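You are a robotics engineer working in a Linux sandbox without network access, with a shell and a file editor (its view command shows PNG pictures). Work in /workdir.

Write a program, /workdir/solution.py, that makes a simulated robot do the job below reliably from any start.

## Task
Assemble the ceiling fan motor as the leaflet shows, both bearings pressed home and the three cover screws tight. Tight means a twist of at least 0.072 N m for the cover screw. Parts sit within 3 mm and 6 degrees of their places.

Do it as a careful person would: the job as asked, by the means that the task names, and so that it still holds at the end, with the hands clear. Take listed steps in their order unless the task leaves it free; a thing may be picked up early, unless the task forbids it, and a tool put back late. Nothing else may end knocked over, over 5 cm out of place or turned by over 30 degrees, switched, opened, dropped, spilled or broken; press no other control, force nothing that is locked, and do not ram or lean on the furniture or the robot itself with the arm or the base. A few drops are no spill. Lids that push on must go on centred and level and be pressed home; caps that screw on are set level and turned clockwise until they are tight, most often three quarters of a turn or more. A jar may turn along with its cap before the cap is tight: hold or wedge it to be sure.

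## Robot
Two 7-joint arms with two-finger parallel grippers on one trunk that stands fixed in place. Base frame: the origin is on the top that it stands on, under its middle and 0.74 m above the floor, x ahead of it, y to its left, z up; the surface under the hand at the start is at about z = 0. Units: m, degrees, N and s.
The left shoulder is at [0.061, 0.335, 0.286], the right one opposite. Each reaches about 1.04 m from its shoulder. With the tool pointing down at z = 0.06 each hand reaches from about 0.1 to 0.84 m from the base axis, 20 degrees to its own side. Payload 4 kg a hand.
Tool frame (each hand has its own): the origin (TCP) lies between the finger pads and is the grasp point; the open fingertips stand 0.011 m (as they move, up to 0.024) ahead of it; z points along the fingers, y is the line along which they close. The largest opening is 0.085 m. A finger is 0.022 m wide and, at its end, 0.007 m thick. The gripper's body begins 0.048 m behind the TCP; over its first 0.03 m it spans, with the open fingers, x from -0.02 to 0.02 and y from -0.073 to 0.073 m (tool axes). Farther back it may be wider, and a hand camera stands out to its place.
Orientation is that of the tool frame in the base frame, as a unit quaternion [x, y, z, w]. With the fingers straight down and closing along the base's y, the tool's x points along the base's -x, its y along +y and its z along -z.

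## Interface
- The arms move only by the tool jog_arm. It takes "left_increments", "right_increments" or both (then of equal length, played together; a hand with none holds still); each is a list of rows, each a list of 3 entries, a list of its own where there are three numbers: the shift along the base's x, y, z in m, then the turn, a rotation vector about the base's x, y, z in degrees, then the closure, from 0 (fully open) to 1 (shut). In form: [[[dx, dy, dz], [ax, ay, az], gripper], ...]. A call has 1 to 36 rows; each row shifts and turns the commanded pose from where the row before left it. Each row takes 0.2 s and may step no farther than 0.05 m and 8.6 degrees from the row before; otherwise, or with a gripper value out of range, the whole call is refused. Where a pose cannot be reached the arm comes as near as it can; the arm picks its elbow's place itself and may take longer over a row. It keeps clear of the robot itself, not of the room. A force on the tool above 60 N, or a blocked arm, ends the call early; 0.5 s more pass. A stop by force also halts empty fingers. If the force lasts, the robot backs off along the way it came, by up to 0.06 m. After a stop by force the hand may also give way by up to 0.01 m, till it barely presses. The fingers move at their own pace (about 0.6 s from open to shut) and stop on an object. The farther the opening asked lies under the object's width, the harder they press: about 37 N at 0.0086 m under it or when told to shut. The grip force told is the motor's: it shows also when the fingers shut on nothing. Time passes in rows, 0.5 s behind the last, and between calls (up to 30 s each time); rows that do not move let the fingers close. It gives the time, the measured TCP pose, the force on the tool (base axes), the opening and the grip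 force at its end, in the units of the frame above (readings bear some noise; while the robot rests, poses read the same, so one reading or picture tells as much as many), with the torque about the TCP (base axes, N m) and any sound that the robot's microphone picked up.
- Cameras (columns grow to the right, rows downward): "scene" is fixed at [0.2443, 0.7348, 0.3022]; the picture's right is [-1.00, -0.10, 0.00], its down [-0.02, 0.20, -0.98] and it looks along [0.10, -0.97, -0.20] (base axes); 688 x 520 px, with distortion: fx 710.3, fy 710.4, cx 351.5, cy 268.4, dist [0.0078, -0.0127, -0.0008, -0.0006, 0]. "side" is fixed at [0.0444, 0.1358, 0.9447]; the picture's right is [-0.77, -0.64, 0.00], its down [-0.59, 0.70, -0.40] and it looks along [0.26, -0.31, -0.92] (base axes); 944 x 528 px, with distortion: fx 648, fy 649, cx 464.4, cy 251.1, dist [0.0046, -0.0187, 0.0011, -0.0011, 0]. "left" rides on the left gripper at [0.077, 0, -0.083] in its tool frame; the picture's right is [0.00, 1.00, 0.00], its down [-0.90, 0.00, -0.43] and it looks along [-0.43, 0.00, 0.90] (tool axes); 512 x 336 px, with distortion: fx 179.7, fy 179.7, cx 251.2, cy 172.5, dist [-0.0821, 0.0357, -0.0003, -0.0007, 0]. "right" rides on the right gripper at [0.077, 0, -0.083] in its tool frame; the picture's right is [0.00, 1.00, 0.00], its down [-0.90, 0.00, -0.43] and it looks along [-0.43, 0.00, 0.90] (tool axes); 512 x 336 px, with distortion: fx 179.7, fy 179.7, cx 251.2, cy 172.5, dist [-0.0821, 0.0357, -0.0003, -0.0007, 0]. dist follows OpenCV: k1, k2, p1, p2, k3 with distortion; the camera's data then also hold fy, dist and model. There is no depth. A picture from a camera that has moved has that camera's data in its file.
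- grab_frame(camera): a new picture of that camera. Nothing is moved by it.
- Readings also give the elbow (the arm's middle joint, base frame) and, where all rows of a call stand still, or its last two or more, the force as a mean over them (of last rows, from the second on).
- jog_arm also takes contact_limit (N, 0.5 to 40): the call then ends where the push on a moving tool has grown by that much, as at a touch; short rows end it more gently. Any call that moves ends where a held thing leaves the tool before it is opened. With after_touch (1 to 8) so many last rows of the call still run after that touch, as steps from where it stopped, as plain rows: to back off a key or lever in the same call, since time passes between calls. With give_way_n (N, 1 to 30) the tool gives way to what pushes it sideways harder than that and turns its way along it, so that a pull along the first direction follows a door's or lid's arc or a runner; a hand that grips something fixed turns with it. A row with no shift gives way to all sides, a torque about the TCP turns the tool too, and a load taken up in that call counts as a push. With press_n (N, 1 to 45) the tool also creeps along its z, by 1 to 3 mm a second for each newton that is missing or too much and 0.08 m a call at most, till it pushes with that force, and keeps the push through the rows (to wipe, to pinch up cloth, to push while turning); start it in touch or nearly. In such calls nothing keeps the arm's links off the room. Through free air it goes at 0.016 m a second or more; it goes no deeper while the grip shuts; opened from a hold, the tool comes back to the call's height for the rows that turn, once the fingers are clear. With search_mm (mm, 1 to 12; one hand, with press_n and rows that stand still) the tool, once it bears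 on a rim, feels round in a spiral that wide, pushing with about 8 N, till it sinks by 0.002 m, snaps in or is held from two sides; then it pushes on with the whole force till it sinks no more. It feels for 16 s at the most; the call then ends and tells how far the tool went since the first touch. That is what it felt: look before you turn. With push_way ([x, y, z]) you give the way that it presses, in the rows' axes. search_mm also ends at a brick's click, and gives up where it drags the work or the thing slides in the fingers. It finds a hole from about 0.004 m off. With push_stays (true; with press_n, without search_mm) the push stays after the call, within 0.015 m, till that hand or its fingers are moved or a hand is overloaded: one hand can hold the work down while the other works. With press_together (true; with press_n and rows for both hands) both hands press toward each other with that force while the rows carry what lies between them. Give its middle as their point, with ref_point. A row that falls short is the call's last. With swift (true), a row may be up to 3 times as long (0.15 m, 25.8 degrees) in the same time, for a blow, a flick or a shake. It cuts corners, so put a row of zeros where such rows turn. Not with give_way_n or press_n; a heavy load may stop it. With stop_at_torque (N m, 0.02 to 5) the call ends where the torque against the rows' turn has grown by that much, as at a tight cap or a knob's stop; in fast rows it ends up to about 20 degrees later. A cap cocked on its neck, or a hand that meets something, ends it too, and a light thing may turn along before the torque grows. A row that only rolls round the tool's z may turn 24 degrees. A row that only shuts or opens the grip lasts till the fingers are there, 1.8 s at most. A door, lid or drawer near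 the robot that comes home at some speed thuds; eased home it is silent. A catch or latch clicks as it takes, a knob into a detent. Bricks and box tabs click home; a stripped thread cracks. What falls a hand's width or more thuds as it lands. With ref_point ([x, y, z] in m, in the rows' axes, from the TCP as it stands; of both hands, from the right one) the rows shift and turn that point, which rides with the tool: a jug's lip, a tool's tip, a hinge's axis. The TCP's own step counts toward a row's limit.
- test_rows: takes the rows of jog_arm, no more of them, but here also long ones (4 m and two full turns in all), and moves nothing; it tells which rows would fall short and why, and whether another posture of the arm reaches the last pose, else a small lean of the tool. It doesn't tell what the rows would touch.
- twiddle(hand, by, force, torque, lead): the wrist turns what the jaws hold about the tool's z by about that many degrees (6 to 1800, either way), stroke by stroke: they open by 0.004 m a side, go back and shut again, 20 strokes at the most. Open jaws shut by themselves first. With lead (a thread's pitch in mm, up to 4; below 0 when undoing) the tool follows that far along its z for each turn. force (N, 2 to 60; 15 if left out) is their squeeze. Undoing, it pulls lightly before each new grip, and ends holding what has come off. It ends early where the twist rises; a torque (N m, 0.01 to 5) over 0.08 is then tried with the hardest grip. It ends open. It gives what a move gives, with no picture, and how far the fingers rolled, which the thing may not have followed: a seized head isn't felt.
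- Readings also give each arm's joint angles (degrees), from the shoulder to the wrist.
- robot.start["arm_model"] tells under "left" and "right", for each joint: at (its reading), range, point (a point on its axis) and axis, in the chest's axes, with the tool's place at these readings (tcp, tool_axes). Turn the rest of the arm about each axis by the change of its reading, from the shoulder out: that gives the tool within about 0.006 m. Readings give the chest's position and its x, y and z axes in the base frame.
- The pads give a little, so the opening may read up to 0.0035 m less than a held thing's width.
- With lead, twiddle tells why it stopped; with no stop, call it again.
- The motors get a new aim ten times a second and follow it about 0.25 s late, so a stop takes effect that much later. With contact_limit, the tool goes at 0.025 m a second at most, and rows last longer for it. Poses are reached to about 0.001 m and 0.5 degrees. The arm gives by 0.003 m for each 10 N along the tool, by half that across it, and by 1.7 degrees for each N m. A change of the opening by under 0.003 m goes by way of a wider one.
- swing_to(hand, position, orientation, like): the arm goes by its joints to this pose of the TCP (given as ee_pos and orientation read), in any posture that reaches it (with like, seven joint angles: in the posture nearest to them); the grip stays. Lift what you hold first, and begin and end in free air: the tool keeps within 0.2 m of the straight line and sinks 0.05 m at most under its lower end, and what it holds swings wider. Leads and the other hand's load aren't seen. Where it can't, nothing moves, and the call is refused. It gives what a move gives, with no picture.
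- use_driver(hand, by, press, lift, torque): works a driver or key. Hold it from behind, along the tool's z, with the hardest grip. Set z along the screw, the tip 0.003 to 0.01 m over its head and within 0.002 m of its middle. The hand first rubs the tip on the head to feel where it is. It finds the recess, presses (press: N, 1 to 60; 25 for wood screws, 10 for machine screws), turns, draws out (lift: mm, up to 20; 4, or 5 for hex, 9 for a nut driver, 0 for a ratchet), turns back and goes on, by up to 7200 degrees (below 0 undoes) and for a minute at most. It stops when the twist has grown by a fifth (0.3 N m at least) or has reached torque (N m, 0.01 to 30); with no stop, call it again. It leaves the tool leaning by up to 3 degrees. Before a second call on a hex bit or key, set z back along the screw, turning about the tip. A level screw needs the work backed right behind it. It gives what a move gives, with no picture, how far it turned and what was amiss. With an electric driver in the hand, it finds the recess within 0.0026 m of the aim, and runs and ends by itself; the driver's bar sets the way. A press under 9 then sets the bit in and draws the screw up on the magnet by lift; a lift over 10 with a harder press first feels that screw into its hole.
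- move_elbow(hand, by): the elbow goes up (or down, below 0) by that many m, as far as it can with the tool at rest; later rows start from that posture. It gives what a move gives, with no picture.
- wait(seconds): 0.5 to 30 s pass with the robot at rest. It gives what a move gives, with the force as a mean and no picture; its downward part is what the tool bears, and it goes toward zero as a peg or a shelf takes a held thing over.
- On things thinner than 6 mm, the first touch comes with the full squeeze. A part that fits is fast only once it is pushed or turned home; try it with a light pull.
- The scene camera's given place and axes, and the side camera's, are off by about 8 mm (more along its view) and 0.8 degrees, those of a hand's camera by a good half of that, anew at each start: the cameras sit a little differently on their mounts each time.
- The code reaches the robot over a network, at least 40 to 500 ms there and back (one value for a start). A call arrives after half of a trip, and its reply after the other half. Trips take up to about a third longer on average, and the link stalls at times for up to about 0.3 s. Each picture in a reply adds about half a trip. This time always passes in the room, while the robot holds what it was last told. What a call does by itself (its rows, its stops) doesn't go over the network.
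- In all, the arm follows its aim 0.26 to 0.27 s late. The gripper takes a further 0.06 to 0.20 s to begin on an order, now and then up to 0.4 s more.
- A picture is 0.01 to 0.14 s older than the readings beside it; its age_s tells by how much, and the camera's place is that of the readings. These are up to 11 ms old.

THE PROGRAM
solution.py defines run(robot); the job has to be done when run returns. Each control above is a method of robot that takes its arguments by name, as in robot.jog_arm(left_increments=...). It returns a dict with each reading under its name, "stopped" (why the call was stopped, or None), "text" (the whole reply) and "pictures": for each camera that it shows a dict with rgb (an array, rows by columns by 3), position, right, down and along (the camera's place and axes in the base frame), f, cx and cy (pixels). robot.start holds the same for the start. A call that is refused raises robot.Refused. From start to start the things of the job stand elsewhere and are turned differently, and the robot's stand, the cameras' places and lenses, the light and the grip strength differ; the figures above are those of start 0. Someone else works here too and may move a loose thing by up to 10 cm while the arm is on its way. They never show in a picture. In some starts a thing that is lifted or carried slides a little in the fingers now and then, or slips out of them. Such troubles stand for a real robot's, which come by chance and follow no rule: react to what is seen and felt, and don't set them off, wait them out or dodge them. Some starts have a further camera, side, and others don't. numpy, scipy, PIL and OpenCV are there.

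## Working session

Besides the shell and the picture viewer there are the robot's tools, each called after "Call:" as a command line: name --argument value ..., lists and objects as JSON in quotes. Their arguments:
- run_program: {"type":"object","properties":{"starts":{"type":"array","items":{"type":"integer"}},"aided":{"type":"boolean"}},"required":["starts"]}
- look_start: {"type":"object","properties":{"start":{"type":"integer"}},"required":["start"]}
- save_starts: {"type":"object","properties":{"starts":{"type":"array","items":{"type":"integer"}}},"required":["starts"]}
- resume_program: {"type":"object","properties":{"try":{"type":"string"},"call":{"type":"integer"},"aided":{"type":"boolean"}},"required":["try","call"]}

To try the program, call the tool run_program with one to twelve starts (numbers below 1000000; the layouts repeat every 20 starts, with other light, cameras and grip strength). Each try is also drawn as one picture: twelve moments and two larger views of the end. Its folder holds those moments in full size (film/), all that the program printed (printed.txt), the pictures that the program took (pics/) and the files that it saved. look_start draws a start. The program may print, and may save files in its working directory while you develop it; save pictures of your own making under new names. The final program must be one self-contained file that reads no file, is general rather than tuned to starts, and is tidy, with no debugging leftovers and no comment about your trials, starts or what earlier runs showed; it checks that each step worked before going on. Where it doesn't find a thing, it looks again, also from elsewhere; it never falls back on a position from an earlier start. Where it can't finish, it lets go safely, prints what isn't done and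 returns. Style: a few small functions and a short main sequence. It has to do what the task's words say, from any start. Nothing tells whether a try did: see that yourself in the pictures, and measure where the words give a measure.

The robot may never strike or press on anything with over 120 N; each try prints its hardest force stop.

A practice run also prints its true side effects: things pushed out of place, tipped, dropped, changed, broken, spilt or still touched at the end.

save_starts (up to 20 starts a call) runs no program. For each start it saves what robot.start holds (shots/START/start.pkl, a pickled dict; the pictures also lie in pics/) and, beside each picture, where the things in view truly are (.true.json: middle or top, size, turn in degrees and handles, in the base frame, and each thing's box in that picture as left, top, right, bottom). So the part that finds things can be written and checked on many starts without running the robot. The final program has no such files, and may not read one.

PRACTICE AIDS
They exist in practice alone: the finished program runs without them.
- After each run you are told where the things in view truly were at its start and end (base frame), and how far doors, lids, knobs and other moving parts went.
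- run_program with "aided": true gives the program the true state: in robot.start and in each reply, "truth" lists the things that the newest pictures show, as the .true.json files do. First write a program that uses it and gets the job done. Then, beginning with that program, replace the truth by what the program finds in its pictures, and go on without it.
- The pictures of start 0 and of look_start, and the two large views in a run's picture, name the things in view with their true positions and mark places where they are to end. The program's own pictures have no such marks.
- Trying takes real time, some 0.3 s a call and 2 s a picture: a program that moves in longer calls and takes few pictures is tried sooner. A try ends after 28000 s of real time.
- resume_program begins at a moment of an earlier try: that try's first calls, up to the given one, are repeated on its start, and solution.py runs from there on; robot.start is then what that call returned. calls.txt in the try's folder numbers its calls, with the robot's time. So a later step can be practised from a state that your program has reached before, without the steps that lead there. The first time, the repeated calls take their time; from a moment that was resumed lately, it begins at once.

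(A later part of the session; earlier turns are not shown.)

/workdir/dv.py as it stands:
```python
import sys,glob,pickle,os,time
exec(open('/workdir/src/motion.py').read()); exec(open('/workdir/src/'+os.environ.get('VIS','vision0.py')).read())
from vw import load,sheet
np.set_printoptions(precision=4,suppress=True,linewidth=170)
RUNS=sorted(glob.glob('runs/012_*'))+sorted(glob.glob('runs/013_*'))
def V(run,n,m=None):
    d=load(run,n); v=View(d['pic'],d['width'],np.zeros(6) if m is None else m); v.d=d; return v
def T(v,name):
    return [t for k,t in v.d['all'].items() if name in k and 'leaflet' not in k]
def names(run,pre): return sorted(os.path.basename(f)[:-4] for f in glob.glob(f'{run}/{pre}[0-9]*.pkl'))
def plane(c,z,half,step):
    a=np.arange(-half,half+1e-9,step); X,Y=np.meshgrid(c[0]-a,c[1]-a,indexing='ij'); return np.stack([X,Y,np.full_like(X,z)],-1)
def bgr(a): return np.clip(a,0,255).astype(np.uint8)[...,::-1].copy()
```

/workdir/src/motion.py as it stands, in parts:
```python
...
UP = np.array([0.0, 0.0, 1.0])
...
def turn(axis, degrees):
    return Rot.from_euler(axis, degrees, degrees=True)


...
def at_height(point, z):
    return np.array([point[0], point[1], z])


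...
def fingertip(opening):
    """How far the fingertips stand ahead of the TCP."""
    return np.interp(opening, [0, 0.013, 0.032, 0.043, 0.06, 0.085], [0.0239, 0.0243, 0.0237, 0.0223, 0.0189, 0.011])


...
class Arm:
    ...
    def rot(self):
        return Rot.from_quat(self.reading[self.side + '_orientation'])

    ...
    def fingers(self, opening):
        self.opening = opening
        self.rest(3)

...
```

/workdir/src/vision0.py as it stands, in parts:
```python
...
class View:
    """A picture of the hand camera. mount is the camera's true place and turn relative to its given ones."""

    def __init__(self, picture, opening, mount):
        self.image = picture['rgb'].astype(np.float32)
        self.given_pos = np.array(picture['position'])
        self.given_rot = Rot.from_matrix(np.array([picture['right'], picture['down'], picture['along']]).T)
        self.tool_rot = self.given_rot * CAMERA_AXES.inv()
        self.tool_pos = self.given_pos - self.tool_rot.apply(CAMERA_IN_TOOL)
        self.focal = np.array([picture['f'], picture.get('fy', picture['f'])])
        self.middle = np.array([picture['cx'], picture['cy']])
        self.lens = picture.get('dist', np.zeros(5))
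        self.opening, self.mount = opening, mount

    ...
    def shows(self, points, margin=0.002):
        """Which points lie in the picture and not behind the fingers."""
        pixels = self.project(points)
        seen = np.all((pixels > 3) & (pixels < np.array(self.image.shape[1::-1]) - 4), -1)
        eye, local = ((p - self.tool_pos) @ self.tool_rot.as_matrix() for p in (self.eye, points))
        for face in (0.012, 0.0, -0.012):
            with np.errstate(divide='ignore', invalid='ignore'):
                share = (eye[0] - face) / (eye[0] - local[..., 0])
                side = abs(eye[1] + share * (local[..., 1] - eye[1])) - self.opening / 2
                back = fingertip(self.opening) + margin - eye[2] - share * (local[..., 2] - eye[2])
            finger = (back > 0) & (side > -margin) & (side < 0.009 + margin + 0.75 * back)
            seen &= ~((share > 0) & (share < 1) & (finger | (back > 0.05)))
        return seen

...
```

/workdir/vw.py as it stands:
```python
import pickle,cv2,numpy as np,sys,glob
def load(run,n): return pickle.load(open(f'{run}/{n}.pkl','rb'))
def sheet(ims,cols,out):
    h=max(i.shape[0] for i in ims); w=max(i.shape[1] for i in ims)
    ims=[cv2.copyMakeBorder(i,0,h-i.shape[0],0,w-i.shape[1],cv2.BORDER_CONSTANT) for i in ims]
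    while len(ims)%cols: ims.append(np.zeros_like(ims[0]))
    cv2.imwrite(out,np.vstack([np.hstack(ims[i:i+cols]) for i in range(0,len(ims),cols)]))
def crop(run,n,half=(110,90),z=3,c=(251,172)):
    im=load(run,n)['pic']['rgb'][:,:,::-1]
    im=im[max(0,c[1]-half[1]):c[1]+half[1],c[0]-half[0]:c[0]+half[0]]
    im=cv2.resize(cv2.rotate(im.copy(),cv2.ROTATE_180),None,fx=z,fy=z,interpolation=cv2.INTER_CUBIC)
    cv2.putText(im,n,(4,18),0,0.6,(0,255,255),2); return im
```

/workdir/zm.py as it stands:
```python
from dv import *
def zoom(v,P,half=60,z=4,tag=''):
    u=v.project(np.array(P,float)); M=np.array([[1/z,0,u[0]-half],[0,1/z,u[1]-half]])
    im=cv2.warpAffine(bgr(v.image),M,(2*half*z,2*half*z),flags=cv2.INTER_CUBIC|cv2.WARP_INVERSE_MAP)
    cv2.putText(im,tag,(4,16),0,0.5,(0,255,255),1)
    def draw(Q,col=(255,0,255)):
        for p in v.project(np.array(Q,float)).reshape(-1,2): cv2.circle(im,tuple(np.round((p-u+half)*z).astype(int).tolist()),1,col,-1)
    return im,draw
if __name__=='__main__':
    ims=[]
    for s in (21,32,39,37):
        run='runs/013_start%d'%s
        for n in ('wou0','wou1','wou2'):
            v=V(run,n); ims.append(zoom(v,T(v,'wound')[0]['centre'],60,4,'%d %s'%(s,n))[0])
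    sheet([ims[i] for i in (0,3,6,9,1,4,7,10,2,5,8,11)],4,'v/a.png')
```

View /workdir/v/a.png

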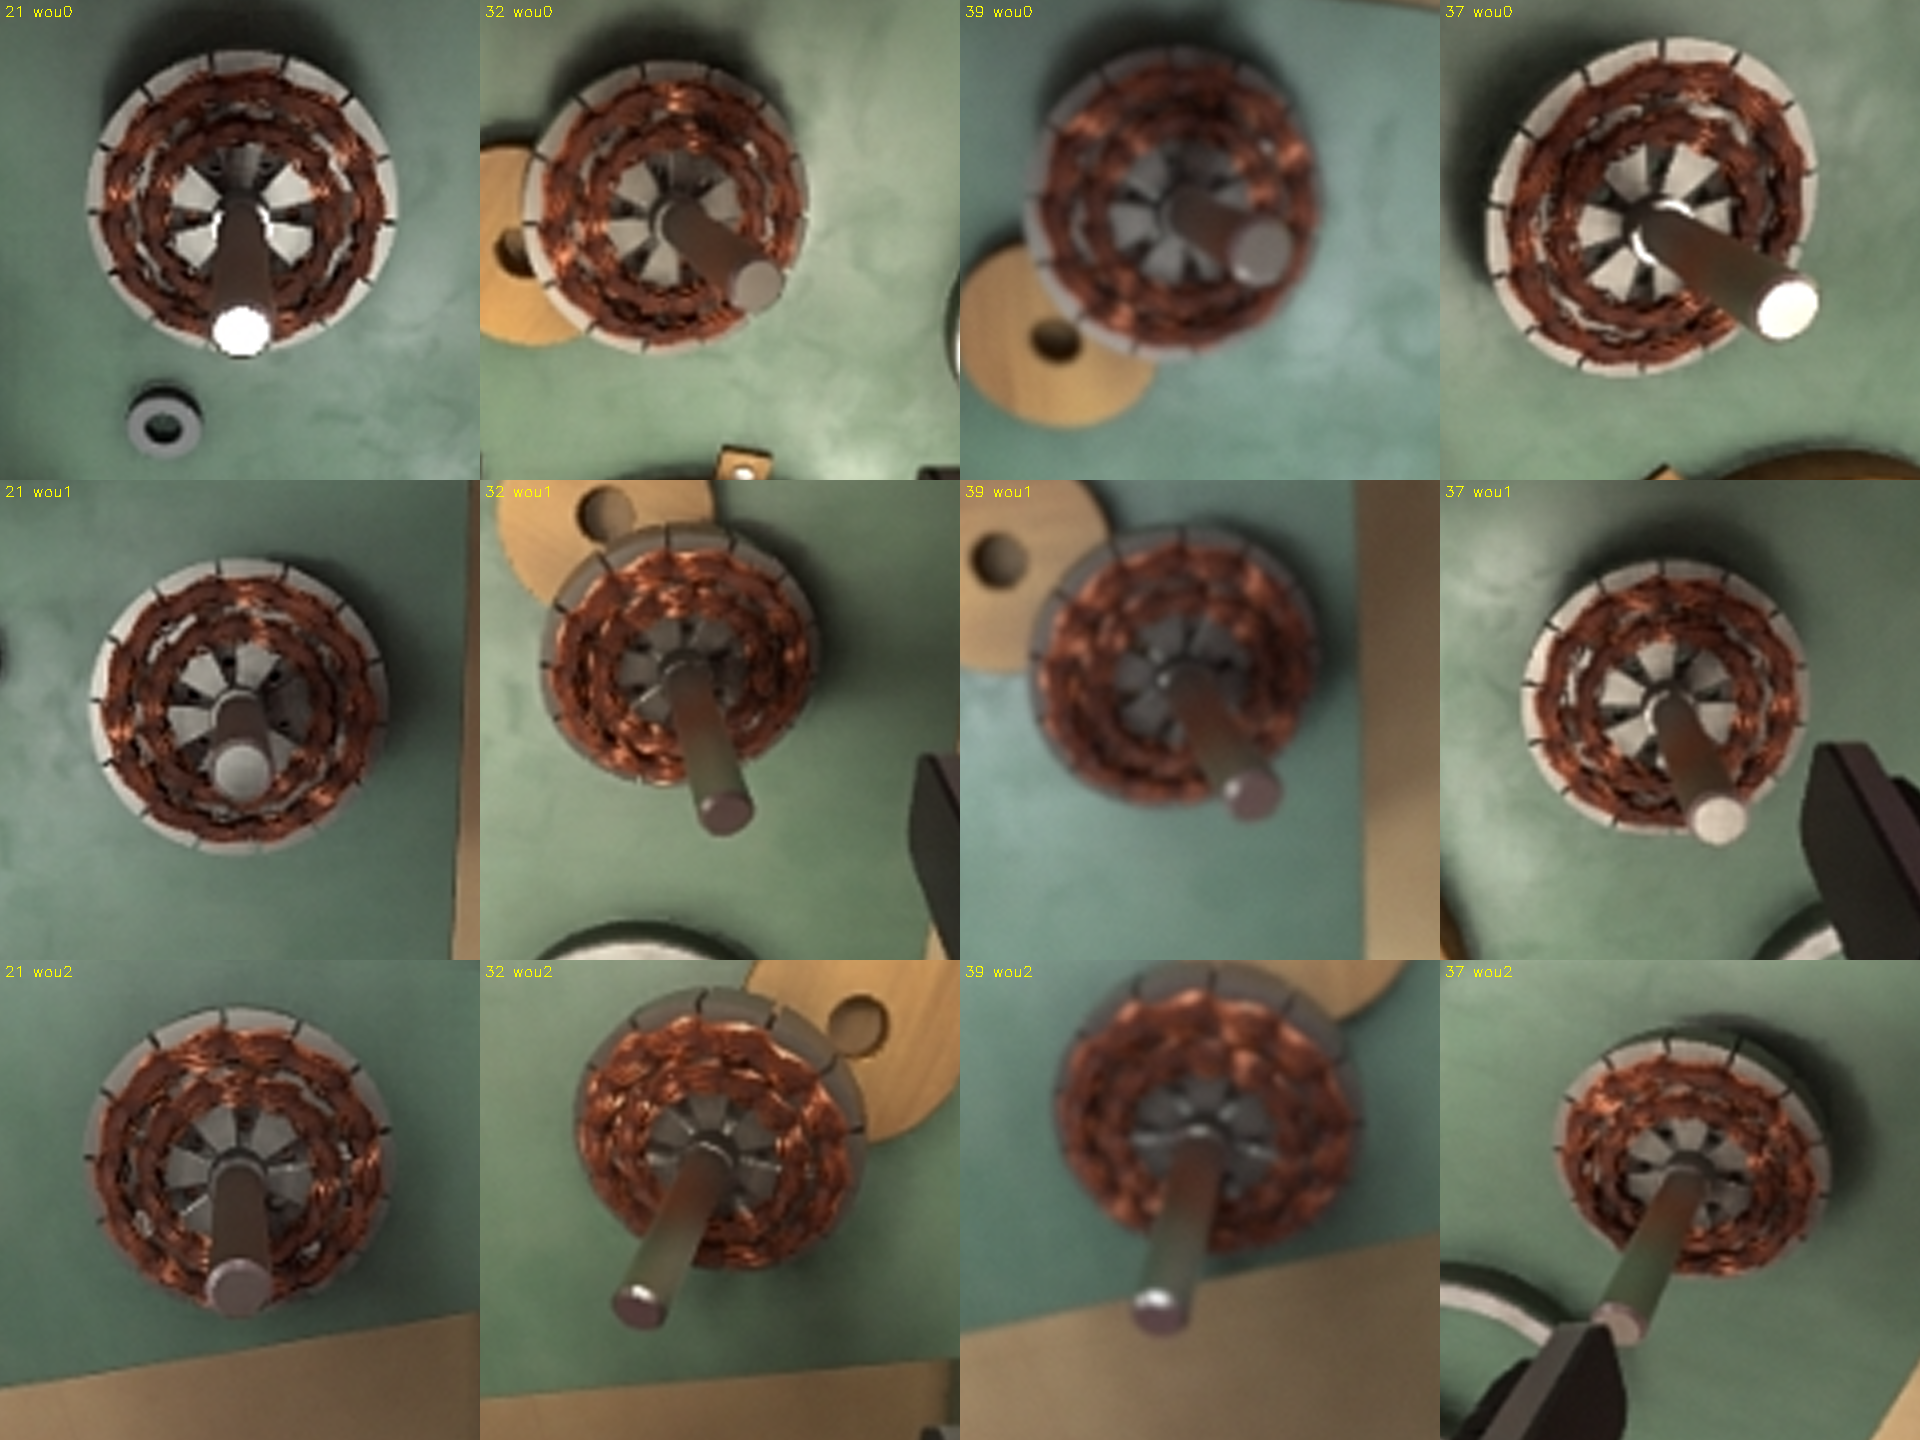

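```bash
cd /workdir && cat > src/vision.py <<'E'


CAMERA_IN_TOOL = np.array([0.077, 0.0, -0.083])
CAMERA_AXES = turn('y', -25.5) * turn('z', 90)
LEVEL = Rot.identity()


def ramp(value, low, high):
    return np.clip((value - low) / (high - low), 0, 1)


def colour_classes(image):
    """For each kind of surface, how much each pixel looks like it."""
    red, green, blue = np.moveaxis(cv2.GaussianBlur(image, (0, 0), 0.6), -1, 0)
    greenness = (green - np.maximum(red, blue)) / (green + 10)
    warmth, hue = (red - blue) / (red + 10), (green - blue) / np.maximum(red - blue, 1)
    table = ramp(greenness, 0.015, 0.07)
    ruddy = ramp(-greenness, 0.12, 0.28) * ramp(-hue, -0.5, -0.42)
    return dict(table=table, thing=1 - table, grey=(1 - table) * ramp(greenness, -0.22, -0.12),
                ruddy=ruddy, other=1 - ruddy, wood=ramp(warmth, 0.25, 0.4) * ramp(hue, 0.42, 0.5),
                yellow=ramp(warmth, 0.62, 0.74) * ramp(hue, 0.48, 0.56))


class View:
    """A picture of the hand camera. mount is the camera's true place and turn relative to its given ones."""

    def __init__(self, picture, opening, mount):
        self.image = picture['rgb'].astype(np.float32)
        self.classes = colour_classes(self.image)
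        self.tones = self.image @ np.float32([[0.33, 1.2, 0], [0.34, -1.2, 0.8], [0.33, 0, -0.8]])
        self.given_pos = np.array(picture['position'])
        self.given_rot = Rot.from_matrix(np.array([picture['right'], picture['down'], picture['along']]).T)
        self.tool_rot = self.given_rot * CAMERA_AXES.inv()
        self.tool_pos = self.given_pos - self.tool_rot.apply(CAMERA_IN_TOOL)
        self.focal = np.array([picture['f'], picture.get('fy', picture['f'])])
        self.middle = np.array([picture['cx'], picture['cy']])
        self.lens = picture.get('dist', np.zeros(5))
        self.opening, self.mount = opening, mount

    @property
    def eye(self):
        return self.given_pos + self.given_rot.apply(self.mount[:3])

    def project(self, points):
        local = (points - self.eye) @ (self.given_rot * Rot.from_rotvec(self.mount[3:])).as_matrix()
        depth = np.maximum(local[..., 2], 1e-3)
        x, y = local[..., 0] / depth, local[..., 1] / depth
        k1, k2, p1, p2 = self.lens[:4]
        r2 = x * x + y * y
        gain = 1 + r2 * (k1 + k2 * r2)
        return self.middle + self.focal * np.stack([x * gain + 2 * p1 * x * y + p2 * (r2 + 2 * x * x),
                                                    y * gain + 2 * p2 * x * y + p1 * (r2 + 2 * y * y)], -1)

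    def shows(self, points, margin=0.002):
        """Which points lie in the picture and not behind the fingers."""
        pixels = self.project(points)
        seen = np.all((pixels > 3) & (pixels < np.array(self.image.shape[1::-1]) - 4), -1)
        eye, local = ((p - self.tool_pos) @ self.tool_rot.as_matrix() for p in (self.eye, points))
        for face in (0.011, 0.0, -0.011):
            share = (eye[0] - face) / np.maximum(eye[0] - local[..., 0], 1e-6)
            side = abs(eye[1] + share * (local[..., 1] - eye[1])) - self.opening / 2
            back = fingertip(self.opening) + margin - eye[2] - share * (local[..., 2] - eye[2])
            finger = (back > 0) & (side > -margin) & (side < 0.009 + margin + 0.6 * back)
            seen &= ~((share < 1) & (finger | (back > 0.058)))
        return seen

    def sample(self, image, pixels):
        pixels = np.clip(pixels, -1e3, 1e4).astype(np.float32)
        return cv2.remap(image, pixels[..., 0], pixels[..., 1], cv2.INTER_CUBIC, borderMode=cv2.BORDER_REPLICATE)


def grid(middle, half, step):
    """Level points round middle, rows along x and columns along y."""
    offsets = np.arange(-round(half / step), round(half / step) + 1) * step
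    return middle + np.stack(np.meshgrid(offsets, offsets, [0.0], indexing='ij'), -1)[:, :, 0]


def band_scores(views, bands, points):
    """At each grid point, how well the rings (inner, outer, height, kind of surface) round it match the pictures."""
    step = points[1, 0, 0] - points[0, 0, 0]
    product = 1.0
    for inner, outer, height, kind in bands:
        radius = np.linalg.norm(grid(np.zeros(3), outer + step, step), axis=-1)
        kernel = np.float32(ramp(radius, inner - step / 2, inner + step / 2) * ramp(-radius, -outer - step / 2, -outer + step / 2))
        match = weight = 0.0
        for view in views:
            raised = points + UP * height
            seen = view.shows(raised, 0.004) * ramp((view.eye[2] - raised[..., 2]) / np.linalg.norm(raised - view.eye, axis=-1), 0.4, 0.8) ** 2
            match, weight = match + seen * view.sample(view.classes[kind], view.project(raised)), weight + seen
        match, weight = (cv2.filter2D(np.float32(m), -1, kernel / kernel.sum(), borderType=cv2.BORDER_CONSTANT) for m in (match, weight))
        share = np.clip(match, 0, None) / np.maximum(weight, 0.25)
        product = product * (0.25 + 0.75 * share if kind == 'table' else share)
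    return product


def peaks(scores, points, apart, count):
    """The best places as (score, point), none within apart of a better one."""
    scores, found = scores.copy(), []
    for _ in range(count):
        best = np.unravel_index(scores.argmax(), scores.shape)
        found.append((scores[best], points[best]))
        scores[np.linalg.norm(points - points[best], axis=-1) < apart] = -np.inf
    return found


def circle_points(radius, height, count):
    angles = np.linspace(0, 2 * np.pi, count, endpoint=False)
    return np.stack([radius * np.cos(angles), radius * np.sin(angles), np.full(count, height)], -1)


def find_edges(view, pos, rot, circle, reach):
    """Follows a circle (radius, height, side) of a part; gives its points, the edges near them, normals and strengths.

    side 1 takes only the half that faces the camera, -1 only the other half, 0 both.
    """
    radius, height, side = circle
    local = circle_points(radius, height, int(np.clip(radius * 2400, 32, 120)))
    world = pos + rot.apply(local)
    pixels = view.project(world)
    along = np.roll(pixels, -1, 0) - np.roll(pixels, 1, 0)
    along /= np.linalg.norm(along, axis=1, keepdims=True) + 1e-9
    across = along[:, ::-1] * [1, -1]
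    offsets = np.arange(-reach - 0.5, reach + 0.51, 0.25)
    lines = pixels[:, None] + across[:, None] * offsets[:, None]
    profile = sum(view.sample(view.tones, lines + along[:, None] * shift) for shift in (-0.7, 0, 0.7)) / 3
    slope = np.linalg.norm(profile[:, 4:] - profile[:, :-4], axis=-1)
    best, each = slope.argmax(1), np.arange(len(slope))
    keep = (best > 0) & (best < slope.shape[1] - 1) & view.shows(world)
    keep &= side * np.sum(rot.apply(local * [1, 1, 0]) * (view.eye - world), 1) >= 0
    best = np.clip(best, 1, slope.shape[1] - 2)
    before, peak, after = (slope[each, best + i] for i in (-1, 0, 1))
    where = offsets[best + 2] + 0.125 * (before - after) / np.minimum(before - 2 * peak + after, -1e-6)
    keep &= peak > 3
    return local[keep], (pixels + across * where[:, None])[keep], across[keep], ramp(peak[keep], 0, 16)


def fit_circles(views, circles, pos, rot, play, reaches=(3, 2, 1.5), mount_play=0.0):
    """Moves a part till its circles lie on edges in the views; gives its place, its turn and the share of points that fit.

    play holds the expected error of the first guess along each free way, as rows of shift and turn.
    With mount_play the camera's mount is fitted too.
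    """
    play, mount = np.atleast_2d(play), views[0].mount
    first_mount, values = mount.copy(), np.zeros(len(play) + (6 if mount_play else 0))

    def place(values):
        if mount_play:
            mount[:] = first_mount + values[-6:] * mount_play * np.repeat([1, 2], 3)
        change = values[:len(play)] @ play
        return pos + change[:3], Rot.from_rotvec(change[3:]) * rot

    def misses(values):
        p, r = place(values)
        return np.concatenate([np.sum((view.project(p + r.apply(local)) - edge) * normal, 1) for view, (local, edge, normal, _) in marks])

    for reach in reaches:
        marks = [(view, [np.concatenate(column) for column in zip(*(find_edges(view, *place(values), c, reach) for c in circles))])
                 for view in views]
        strength = np.concatenate([mark[3] for _, mark in marks])
        if len(strength) < 8:
            return pos, rot, 0.0
        scale = reach / 4
        values = least_squares(lambda v: np.r_[np.sqrt(strength) * np.arctan(misses(v) / scale) * scale / 0.5, v], values, max_nfev=12).x
    p, r = place(values)
    possible = sum(view.shows(p + r.apply(circle_points(c[0], c[1], int(np.clip(c[0] * 2400, 32, 120))))).sum() * (0.5 if c[2] else 1)
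                   for view in views for c in circles)
    return p, r, np.sum(strength * (abs(misses(values)) < 0.6)) / max(possible, 1)


def slack(shift, rise=0.0, tilt=0.0):
    """Play of a part that stands on something: sideways, up and down, and in its tilt."""
    rows = np.diag([shift, shift, rise, np.radians(tilt), np.radians(tilt), 0])
    return rows[rows.any(1)]
E
cat > t5.py <<'E'
import os; os.environ['VIS']='vision.py'
from dv import *
B=dict(lower=[(0,0.044,0.005,'grey'),(0.066,0.081,0.036,'grey'),(0.085,0.094,0.022,'wood'),(0.112,0.13,0,'table')],
 upper=[(0.024,0.064,0.018,'ruddy'),(0.066,0.082,0.005,'thing'),(0.092,0.108,0,'table')],
 rotor=[(0.053,0.062,0.017,'grey'),(0,0.038,0,'table'),(0.074,0.09,0,'table')],
 wound=[(0.024,0.044,0.05,'ruddy'),(0,0.016,0.048,'other'),(0.056,0.072,0.04,'other'),(0.07,0.09,0,'table')],
 small=[(0.008,0.015,0.009,'thing'),(0.024,0.036,0.003,'table'),(0.024,0.03,0.003,'table')],
 screwdr=[(0,0.009,0.095,'yellow'),(0,0.009,0.125,'yellow'),(0,0.009,0.152,'yellow')])
if __name__=='__main__':
  for run in RUNS[3:]:
    vs=[V(run,n) for n in names(run,'sv')]; last=vs[-1]
    P=grid(np.array([0.42,-0.2,0]),0.57,0.003); out=[]; t0=time.time()
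    for k,b in B.items():
        sc=band_scores(vs,b,P)
        pk=peaks(sc,P,0.03 if k=='small' else 0.07,5 if k=='small' else 2)
        tr=[(t['name'][:3],np.array(t['centre'])) for n in ([k] if k!='small' else ['bearing','seal']) for t in T(last,n)]
        s=k[:3]+':'
        for v,p in pk:
            d=[np.linalg.norm((c-p)[:2]) for _,c in tr]; i=np.argmin(d)
            s+=' %.2f'%v+('(%s%d)'%(tr[i][0] if k=='small' else '',d[i]*1000) if d[i]<0.03 else 'x')
        out.append(s)
    print(run[-2:],' | '.join(out),'%.1fs'%(time.time()-t0))
E
python t5.py
```

```text
21 low: 0.49(3) 0.22x | upp: 0.70(5) 0.35x | rot: 0.89(3) 0.35x | wou: 0.63(1) 0.16x | sma: 0.94(lar3) 0.92x 0.81(sma3) 0.76(gre3) 0.59x | scr: 0.55(7) 0.00x 6.0s
22 low: 0.26(4) 0.09x | upp: 0.73(5) 0.47x | rot: 0.95(5) 0.33x | wou: 0.30(11) 0.24x | sma: 0.97(lar3) 0.93(gre2) 0.93(shi9) 0.87(sma5) 0.56x | scr: 0.29(2) 0.00x 5.4s
24 low: 0.44(3) 0.12x | upp: 0.71(6) 0.32x | rot: 0.85(4) 0.35x | wou: 0.26(9) 0.16x | sma: 1.00(lar2) 0.97x 0.81(gre4) 0.73(sma0) 0.53x | scr: 0.63(5) 0.00x 5.3s
26 low: 0.37(5) 0.13x | upp: 0.65(4) 0.39x | rot: 0.92(1) 0.30x | wou: 0.47(10) 0.26x | sma: 0.86(lar6) 0.82(shi7) 0.79(gre1) 0.73x 0.60(sma6) | scr: 0.62(16) 0.00x 5.4s
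29 low: 0.38(2) 0.15x | upp: 0.65(2) 0.31x | rot: 0.83(4) 0.35x | wou: 0.89(2) 0.35x | sma: 0.99(lar2) 0.99(shi3) 0.96(gre3) 0.92(sma2) 0.54x | scr: 0.42(8) 0.00x 5.7s
30 low: 0.34(4) 0.12x | upp: 0.76(1) 0.33x | rot: 0.92(7) 0.36x | wou: 0.17x 0.15x | sma: 1.00(lar3) 0.90(sma3) 0.82x 0.81(gre9) 0.52x | scr: 0.77(6) 0.00x 5.6s
31 low: 0.48(3) 0.11x | upp: 0.75(7) 0.33x | rot: 0.86(3) 0.35x | wou: 0.36(3) 0.16x | sma: 0.97(lar3) 0.89x 0.79(gre2) 0.79(sma4) 0.59x | scr: 0.62(4) 0.00x 5.2s
32 low: 0.46(10) 0.12x | upp: 0.69(8) 0.34x | rot: 0.65(12) 0.35x | wou: 0.24(17) 0.17x | sma: 0.98(lar6) 0.90x 0.74(gre14) 0.72(sma7) 0.51x | scr: 0.42(9) 0.00x 5.7s
33 low: 0.41(2) 0.15x | upp: 0.69(3) 0.34x | rot: 0.92(3) 0.37x | wou: 0.36(13) 0.23x | sma: 0.98(lar5) 0.89(gre3) 0.86(sma5) 0.85x 0.60x | scr: 0.55(3) 0.00x 6.1s
37 low: 0.52(4) 0.12x | upp: 0.74(3) 0.38x | rot: 0.94(1) 0.32x | wou: 0.75(3) 0.28x | sma: 0.91(shi3) 0.90(gre2) 0.89(lar3) 0.71(sma3) 0.57x | scr: 0.76(11) 0.00x 5.6s
38 low: 0.39(2) 0.10x | upp: 0.65(2) 0.33x | rot: 0.92(5) 0.33x | wou: 0.62(3) 0.15x | sma: 0.93(lar6) 0.80(sma4) 0.65x 0.62x 0.58x | scr: 0.32(2) 0.00x 5.4s
39 low: 0.28(4) 0.13x | upp: 0.63(6) 0.30x | rot: 0.73(7) 0.33x | wou: 0.29x 0.26(18) | sma: 1.00(lar6) 0.86(gre6) 0.58(sma6) 0.52x 0.47x | scr: 0.39(7) 0.00x 5.6s
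```

```bash
cd /workdir && cat > t6.py <<'E'
from t5 import *
LOW=[(0.0835,0.036,0),(0.0653,0.0345,0),(0.0568,0.027,0),(0.046,0.0045,0),(0.021,0.014,0),(0.0165,0.014,0)]
def refit_circles(sets,circles,reach=1.5,fixz=False):
    """sets: (views,pos,rot); free r,z of each circle, pooled"""
    out=[]
    for c in circles:
        for it in range(3):
            obs=[(v,p,r,*find_edges(v,p,r,c,reach)) for vs,p,r in sets for v in vs]
            def res(x):
                o=[]
                for v,p,r,l,e,n,s in obs:
                    l2=l*[x[0]/c[0],x[0]/c[0],0]+[0,0,c[1] if fixz else x[1]]
                    o.append(np.sum((v.project(p+r.apply(l2))-e)*n,1)*np.sqrt(s))
                return np.concatenate(o)
            x=least_squares(res,c[:2],loss='cauchy',f_scale=0.3,x_scale=0.001); c=(x.x[0],c[1] if fixz else x.x[1],c[2])
        S=np.concatenate([o[-1] for o in obs]); print('   r %.4f z %.4f side %d  n/view %.0f  strength %.2f mad %.2f'%(*c,len(S)/len(obs),S.mean(),np.median(abs(x.fun)/np.sqrt(S))))
        out.append(c)
    return out
def calibrate(run,circles):
    m=np.zeros(6); vs=[V(run,n,m) for n in names(run,'cal')]
    C=at_height(T(vs[-1],'lower')[0]['centre'],0)
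    P=grid(C+[0.004,-0.003,0],0.13,0.002); p=peaks(band_scores(vs,B['lower'],P),P,0.1,1)[0][1]
    p,r,q=fit_circles(vs,circles,p,LEVEL,slack(0.01),(8,6,4,3,2,1.5),0.005)
    return m,vs,p,q,C
if __name__=='__main__':
    for it in range(2):
        sets=[]; M={}
        for run in RUNS:
            t0=time.time(); m,vs,p,q,C=calibrate(run,LOW[:4]); M[run]=m; sets.append((vs,p,LEVEL))
            per=[fit_circles([v],LOW[:4],p,LEVEL,slack(0.003))[0]-p for v in vs]
            if it: print(run[-2:],'m',np.round(m[:3]*1000,1),np.round(np.degrees(m[3:]),2),'err',np.round((p-C)[:2]*1000,1),'q %.2f'%q,'perview %.2f'%(1000*np.abs(per).max()),'%.1fs'%(time.time()-t0))
        LOW=refit_circles(sets,LOW)
    pickle.dump(M,open('M.pkl','wb'))
E
python t6.py
```

```text
   r 0.0831 z 0.0357 side 0  n/view 115  strength 0.99 mad 0.20
   r 0.0656 z 0.0342 side 0  n/view 115  strength 0.99 mad 0.25
   r 0.0569 z 0.0270 side 0  n/view 118  strength 0.97 mad 0.15
   r 0.0463 z 0.0049 side 0  n/view 109  strength 0.97 mad 0.16
   r 0.0210 z 0.0137 side 0  n/view 33  strength 0.89 mad 0.27
   r 0.0177 z 0.0116 side 0  n/view 33  strength 0.99 mad 0.23
14 m [-1.7 -0.9 -6.4] [-0.01  0.09 -0.73] err [-0.3 -0.4] q 0.92 perview 0.27 1.0s
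t5 m [ 5.  -1.9 -6.8] [-0.23  0.21 -0.1 ] err [ 0.9 -0. ] q 0.93 perview 0.19 1.0s
t8 m [1.1 4.8 0.4] [-0.24 -0.41  0.85] err [-0.8 -0.7] q 0.93 perview 0.28 1.0s
21 m [-0.8  0.6  2.3] [0.36 0.21 0.14] err [-0.7 -0. ] q 0.94 perview 0.18 1.1s
22 m [-1.4  3.7  3.3] [0.06 0.61 0.49] err [ 0.2 -0.5] q 0.89 perview 0.24 1.1s
24 m [ 0.2  2.1 -8.6] [0.22 0.31 0.45] err [-0.1 -0.1] q 0.86 perview 0.31 1.1s
26 m [-1.7 -3.5  9.7] [-0.16  0.63  0.08] err [0.4 0.4] q 0.90 perview 0.21 1.1s
29 m [-4.3 -0.5 -2.4] [-0.2   1.04 -1.66] err [-0.5  0. ] q 0.87 perview 0.42 1.1s
30 m [-0.6  5.5 -1.6] [-0.11  0.21  0.38] err [-0.4 -0.2] q 0.86 perview 0.35 1.4s
31 m [-1.9  2.2 -4.5] [ 0.44  0.69 -0.49] err [-0.3 -0.9] q 0.91 perview 0.25 1.1s
32 m [  7.    2.3 -10.8] [-0.35  0.3   0.09] err [0.7 0.5] q 0.82 perview 1.12 1.3s
33 m [-1.4 -1.8  2.4] [-0.43  0.43 -0.14] err [-0.4  0.4] q 0.91 perview 0.51 1.1s
37 m [ 1.2 -3.   3.1] [-0.14  0.07 -0.03] err [0.2 0.9] q 0.92 perview 0.15 1.1s
38 m [ 0.  -2.8  4.3] [-0.18  0.46 -0.11] err [0.  0.3] q 0.91 perview 0.16 1.0s
39 m [-0.7  4.5  1. ] [-0.3   0.34  0.15] err [-0.6  0. ] q 0.90 perview 0.21 1.1s
   r 0.0831 z 0.0356 side 0  n/view 115  strength 0.99 mad 0.17
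   r 0.0657 z 0.0342 side 0  n/view 115  strength 0.99 mad 0.25
   r 0.0569 z 0.0270 side 0  n/view 118  strength 0.97 mad 0.15
   r 0.0463 z 0.0050 side 0  n/view 109  strength 0.97 mad 0.13
   r 0.0210 z 0.0136 side 0  n/view 32  strength 0.90 mad 0.25
   r 0.0178 z 0.0112 side 0  n/view 30  strength 0.99 mad 0.19
```

```bash
cd /workdir && cat > t7.py <<'E'
from t6 import *
LOW=[(0.0831,0.0356,0),(0.0657,0.0342,0),(0.0569,0.027,0),(0.0463,0.005,0)]
def cal(vs,C,mode):
    P=grid(C+[0.004,-0.003,0],0.13,0.002); p=peaks(band_scores(vs,B['lower'],P),P,0.1,1)[0][1]
    for k in range(4):
        if mode==0: p,r,q=fit_circles(vs,LOW,p,LEVEL,slack(0.01),(8,6,4,3,2,1.5),0.005)
        else:
            p,r,q=fit_circles(vs,[LOW[0],LOW[3]],p,LEVEL,slack(0.01),(10,7,5),0.005)
            p,r,q=fit_circles(vs,LOW,p,LEVEL,slack(0.01),(5,4,3,2,1.5),0.005)
        yield p,q
rs=np.random.RandomState(0); M={}
for run in RUNS:
    m=np.zeros(6); vs=[V(run,n,m) for n in names(run,'cal')]; C=at_height(T(vs[-1],'lower')[0]['centre'],0)
    o=list(cal(vs,C,1)); m0=m.copy(); M[run]=m0; s='%s %s |'%(run[-2:],' '.join('%.2f'%q for p,q in o))
    for k in range(2):
        d=np.r_[rs.randn(2)*0.005,rs.randn()*0.010,rs.randn(3)*0.012]
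        for mode in (0,1):
            m[:]=m0+d; s+=' '+','.join('%.1f'%(1000*np.linalg.norm(m[:3]-m0[:3])) for p,q in cal(vs,C,mode))
        s+=' |'
    print(s,np.round(m0[:3]*1000,1))
pickle.dump(M,open('M.pkl','wb'))
E
python t7.py
```

```text
14 0.92 0.92 0.92 0.92 | 17.3,17.9,18.2,18.4 17.6,17.1,16.6,16.4 | 0.3,0.1,0.1,0.1 0.1,0.0,0.0,0.0 | [-2.  -0.9 -6.4]
t5 0.93 0.93 0.93 0.93 | 0.2,0.0,0.0,0.0 0.0,0.0,0.0,0.0 | 34.8,37.3,38.3,39.1 38.1,52.8,57.7,63.2 | [ 4.9 -1.9 -6.8]
t8 0.93 0.93 0.92 0.93 | 17.4,18.2,18.3,18.3 17.4,17.5,17.8,18.2 | 0.1,0.0,0.0,0.0 0.0,0.0,0.0,0.0 | [1.1 4.9 0.4]
21 0.94 0.94 0.94 0.94 | 0.2,0.0,0.0,0.0 0.0,0.0,0.0,0.0 | 10.8,11.7,12.0,12.1 0.1,0.0,0.0,0.0 | [-0.9  0.5  2.3]
22 0.88 0.88 0.88 0.88 | 0.1,0.0,0.0,0.0 0.0,0.0,0.0,0.0 | 0.1,0.0,0.0,0.0 0.0,0.0,0.0,0.0 | [-1.5  3.8  3.3]
24 0.85 0.85 0.85 0.85 | 0.1,0.0,0.0,0.0 0.0,0.0,0.0,0.0 | 0.2,0.0,0.0,0.0 0.0,0.0,0.0,0.0 | [ 0.1  1.9 -8.5]
26 0.89 0.90 0.90 0.89 | 0.0,0.0,0.0,0.0 0.0,0.0,0.0,0.0 | 0.1,0.0,0.0,0.0 0.0,0.0,0.0,0.0 | [-1.7 -3.5  9.8]
29 0.86 0.86 0.86 0.86 | 9.4,9.3,9.3,9.0 0.1,0.0,0.0,0.0 | 0.0,0.0,0.0,0.0 0.0,0.0,0.0,0.0 | [-4.6 -0.4 -2.3]
30 0.85 0.85 0.85 0.85 | 0.1,0.0,0.0,0.0 0.0,0.0,0.0,0.0 | 0.1,0.0,0.0,0.0 0.0,0.0,0.0,0.0 | [-0.6  5.4 -1.5]
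31 0.90 0.90 0.90 0.90 | 6.9,0.1,0.0,0.0 0.0,0.0,0.0,0.0 | 0.1,0.0,0.0,0.0 0.0,0.0,0.0,0.0 | [-1.9  2.1 -4.4]
32 0.83 0.83 0.83 0.83 | 0.1,0.0,0.0,0.0 0.0,0.0,0.0,0.0 | 0.0,0.0,0.0,0.0 0.0,0.0,0.0,0.0 | [  6.9   2.2 -10.7]
33 0.92 0.92 0.92 0.92 | 0.0,0.0,0.0,0.0 0.0,0.0,0.0,0.0 | 3.3,0.0,0.0,0.0 10.4,18.2,18.8,18.1 | [-1.5 -2.   2.4]
37 0.93 0.93 0.93 0.93 | 0.1,0.0,0.0,0.0 0.0,0.0,0.0,0.0 | 0.0,0.0,0.0,0.0 0.0,0.0,0.0,0.0 | [ 1.2 -3.1  3.1]
38 0.90 0.90 0.90 0.90 | 0.0,0.0,0.0,0.0 0.0,0.0,0.0,0.0 | 0.1,0.0,0.0,0.0 0.0,0.0,0.0,0.0 | [ 0.  -2.9  4.3]
39 0.89 0.89 0.89 0.89 | 0.0,0.0,0.0,0.0 0.0,0.0,0.0,0.0 | 0.1,0.0,0.0,0.0 0.0,0.0,0.0,0.0 | [-0.8  4.3  1. ]
```

```bash
cd /workdir && cat > t8.py <<'E'
from t6 import *
from zm import zoom
LOW=[(0.0831,0.0356,0),(0.0657,0.0342,0),(0.0569,0.027,0),(0.0463,0.005,0)]
M=pickle.load(open('M.pkl','rb'))
run='runs/013_start32'; m=M[run]; vs=[V(run,n,m) for n in names(run,'cal')]; C=at_height(T(vs[-1],'lower')[0]['centre'],0)
p,r,q=fit_circles(vs,LOW,C,LEVEL,slack(0.003)); ims=[]
for v in vs:
    pv,_,q=fit_circles([v],LOW,p,LEVEL,slack(0.003,0.003))
    im,draw=zoom(v,p+UP*0.02,85,3,str(np.round((pv-p)*1000,1))+' %.2f'%q)
    for c in LOW: draw(p+circle_points(c[0],c[1],50))
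    ims.append(im)
sheet(ims,3,'v/a.png')
E
python t8.py
```

```text
(no output)
```

View /workdir/v/a.png

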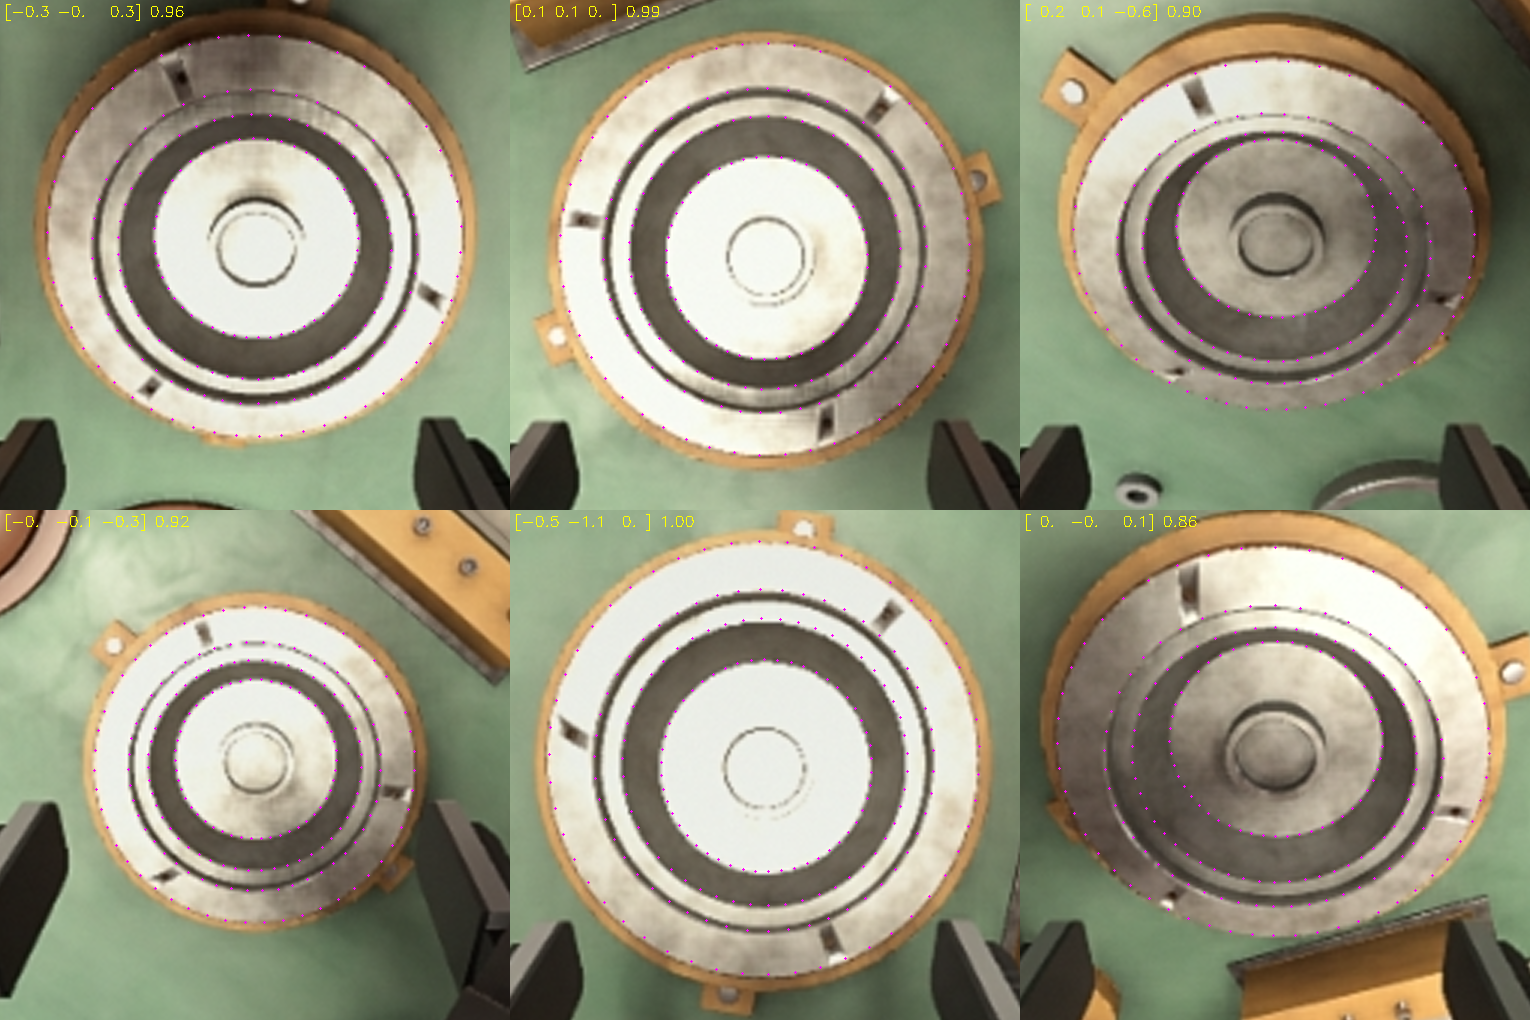

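```bash
cd /workdir && cat > t9.py <<'E'
from t6 import *
from zm import zoom
LOW=[(0.0831,0.0356,0),(0.0657,0.0342,0),(0.0569,0.027,0),(0.0463,0.005,0)]
M=pickle.load(open('M.pkl','rb'))
if __name__=='__main__':
  for run in RUNS[3:]:
    m=M[run]; vs=[V(run,n,m) for n in names(run,'cal')]; C=at_height(T(vs[-1],'lower')[0]['centre'],0)
    p,r,q=fit_circles(vs,LOW,C,LEVEL,slack(0.003))
    print(run[-2:],[(n,np.round((fit_circles([V(run,n,m)],LOW,p,LEVEL,slack(0.003))[0]-p)[:2]*1000,1).tolist()) for n in('cal1','calb1','cal4','calb4')])
  ims=[]
  for k,n in (('black','bla1'),('red bear','red1'),('seal','sea1')):
    for run in RUNS:
        v=V(run,n,M[run]); ims.append(zoom(v,T(v,k)[0]['centre'],25,4,run[-2:])[0])
  sheet(ims,8+0,'v/a.png')
E
python t9.py
```

```text
21 [('cal1', [0.0, 0.2]), ('calb1', [0.0, 0.2]), ('cal4', [-0.0, -0.1]), ('calb4', [0.1, 0.1])]
22 [('cal1', [-0.1, 0.0]), ('calb1', [-0.1, 0.0]), ('cal4', [0.1, 0.2]), ('calb4', [0.1, -0.0])]
24 [('cal1', [-0.2, 0.3]), ('calb1', [-0.1, 0.1]), ('cal4', [0.1, 0.0]), ('calb4', [-0.2, -0.2])]
26 [('cal1', [-0.1, -0.0]), ('calb1', [-0.1, 0.0]), ('cal4', [-0.1, 0.1]), ('calb4', [-0.1, 0.1])]
29 [('cal1', [0.2, 0.2]), ('calb1', [0.3, 0.2]), ('cal4', [-0.1, 0.1]), ('calb4', [-0.1, 0.2])]
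30 [('cal1', [-0.1, -0.0]), ('calb1', [-0.1, -0.1]), ('cal4', [0.2, 0.1]), ('calb4', [0.2, 0.0])]
31 [('cal1', [0.2, 0.0]), ('calb1', [0.1, -0.0]), ('cal4', [-0.2, -0.1]), ('calb4', [-0.2, -0.0])]
32 [('cal1', [0.1, 0.1]), ('calb1', [0.2, 0.3]), ('cal4', [-0.5, -1.1]), ('calb4', [-0.2, -0.0])]
33 [('cal1', [-0.1, 0.2]), ('calb1', [-0.0, 0.2]), ('cal4', [-0.1, -0.1]), ('calb4', [0.1, -0.0])]
37 [('cal1', [0.0, 0.0]), ('calb1', [0.0, 0.0]), ('cal4', [-0.1, 0.0]), ('calb4', [-0.1, 0.0])]
38 [('cal1', [0.0, 0.2]), ('calb1', [-0.0, 0.2]), ('cal4', [0.0, -0.1]), ('calb4', [0.0, -0.0])]
39 [('cal1', [0.0, 0.0]), ('calb1', [0.0, -0.0]), ('cal4', [0.1, -0.1]), ('calb4', [0.1, -0.1])]
```

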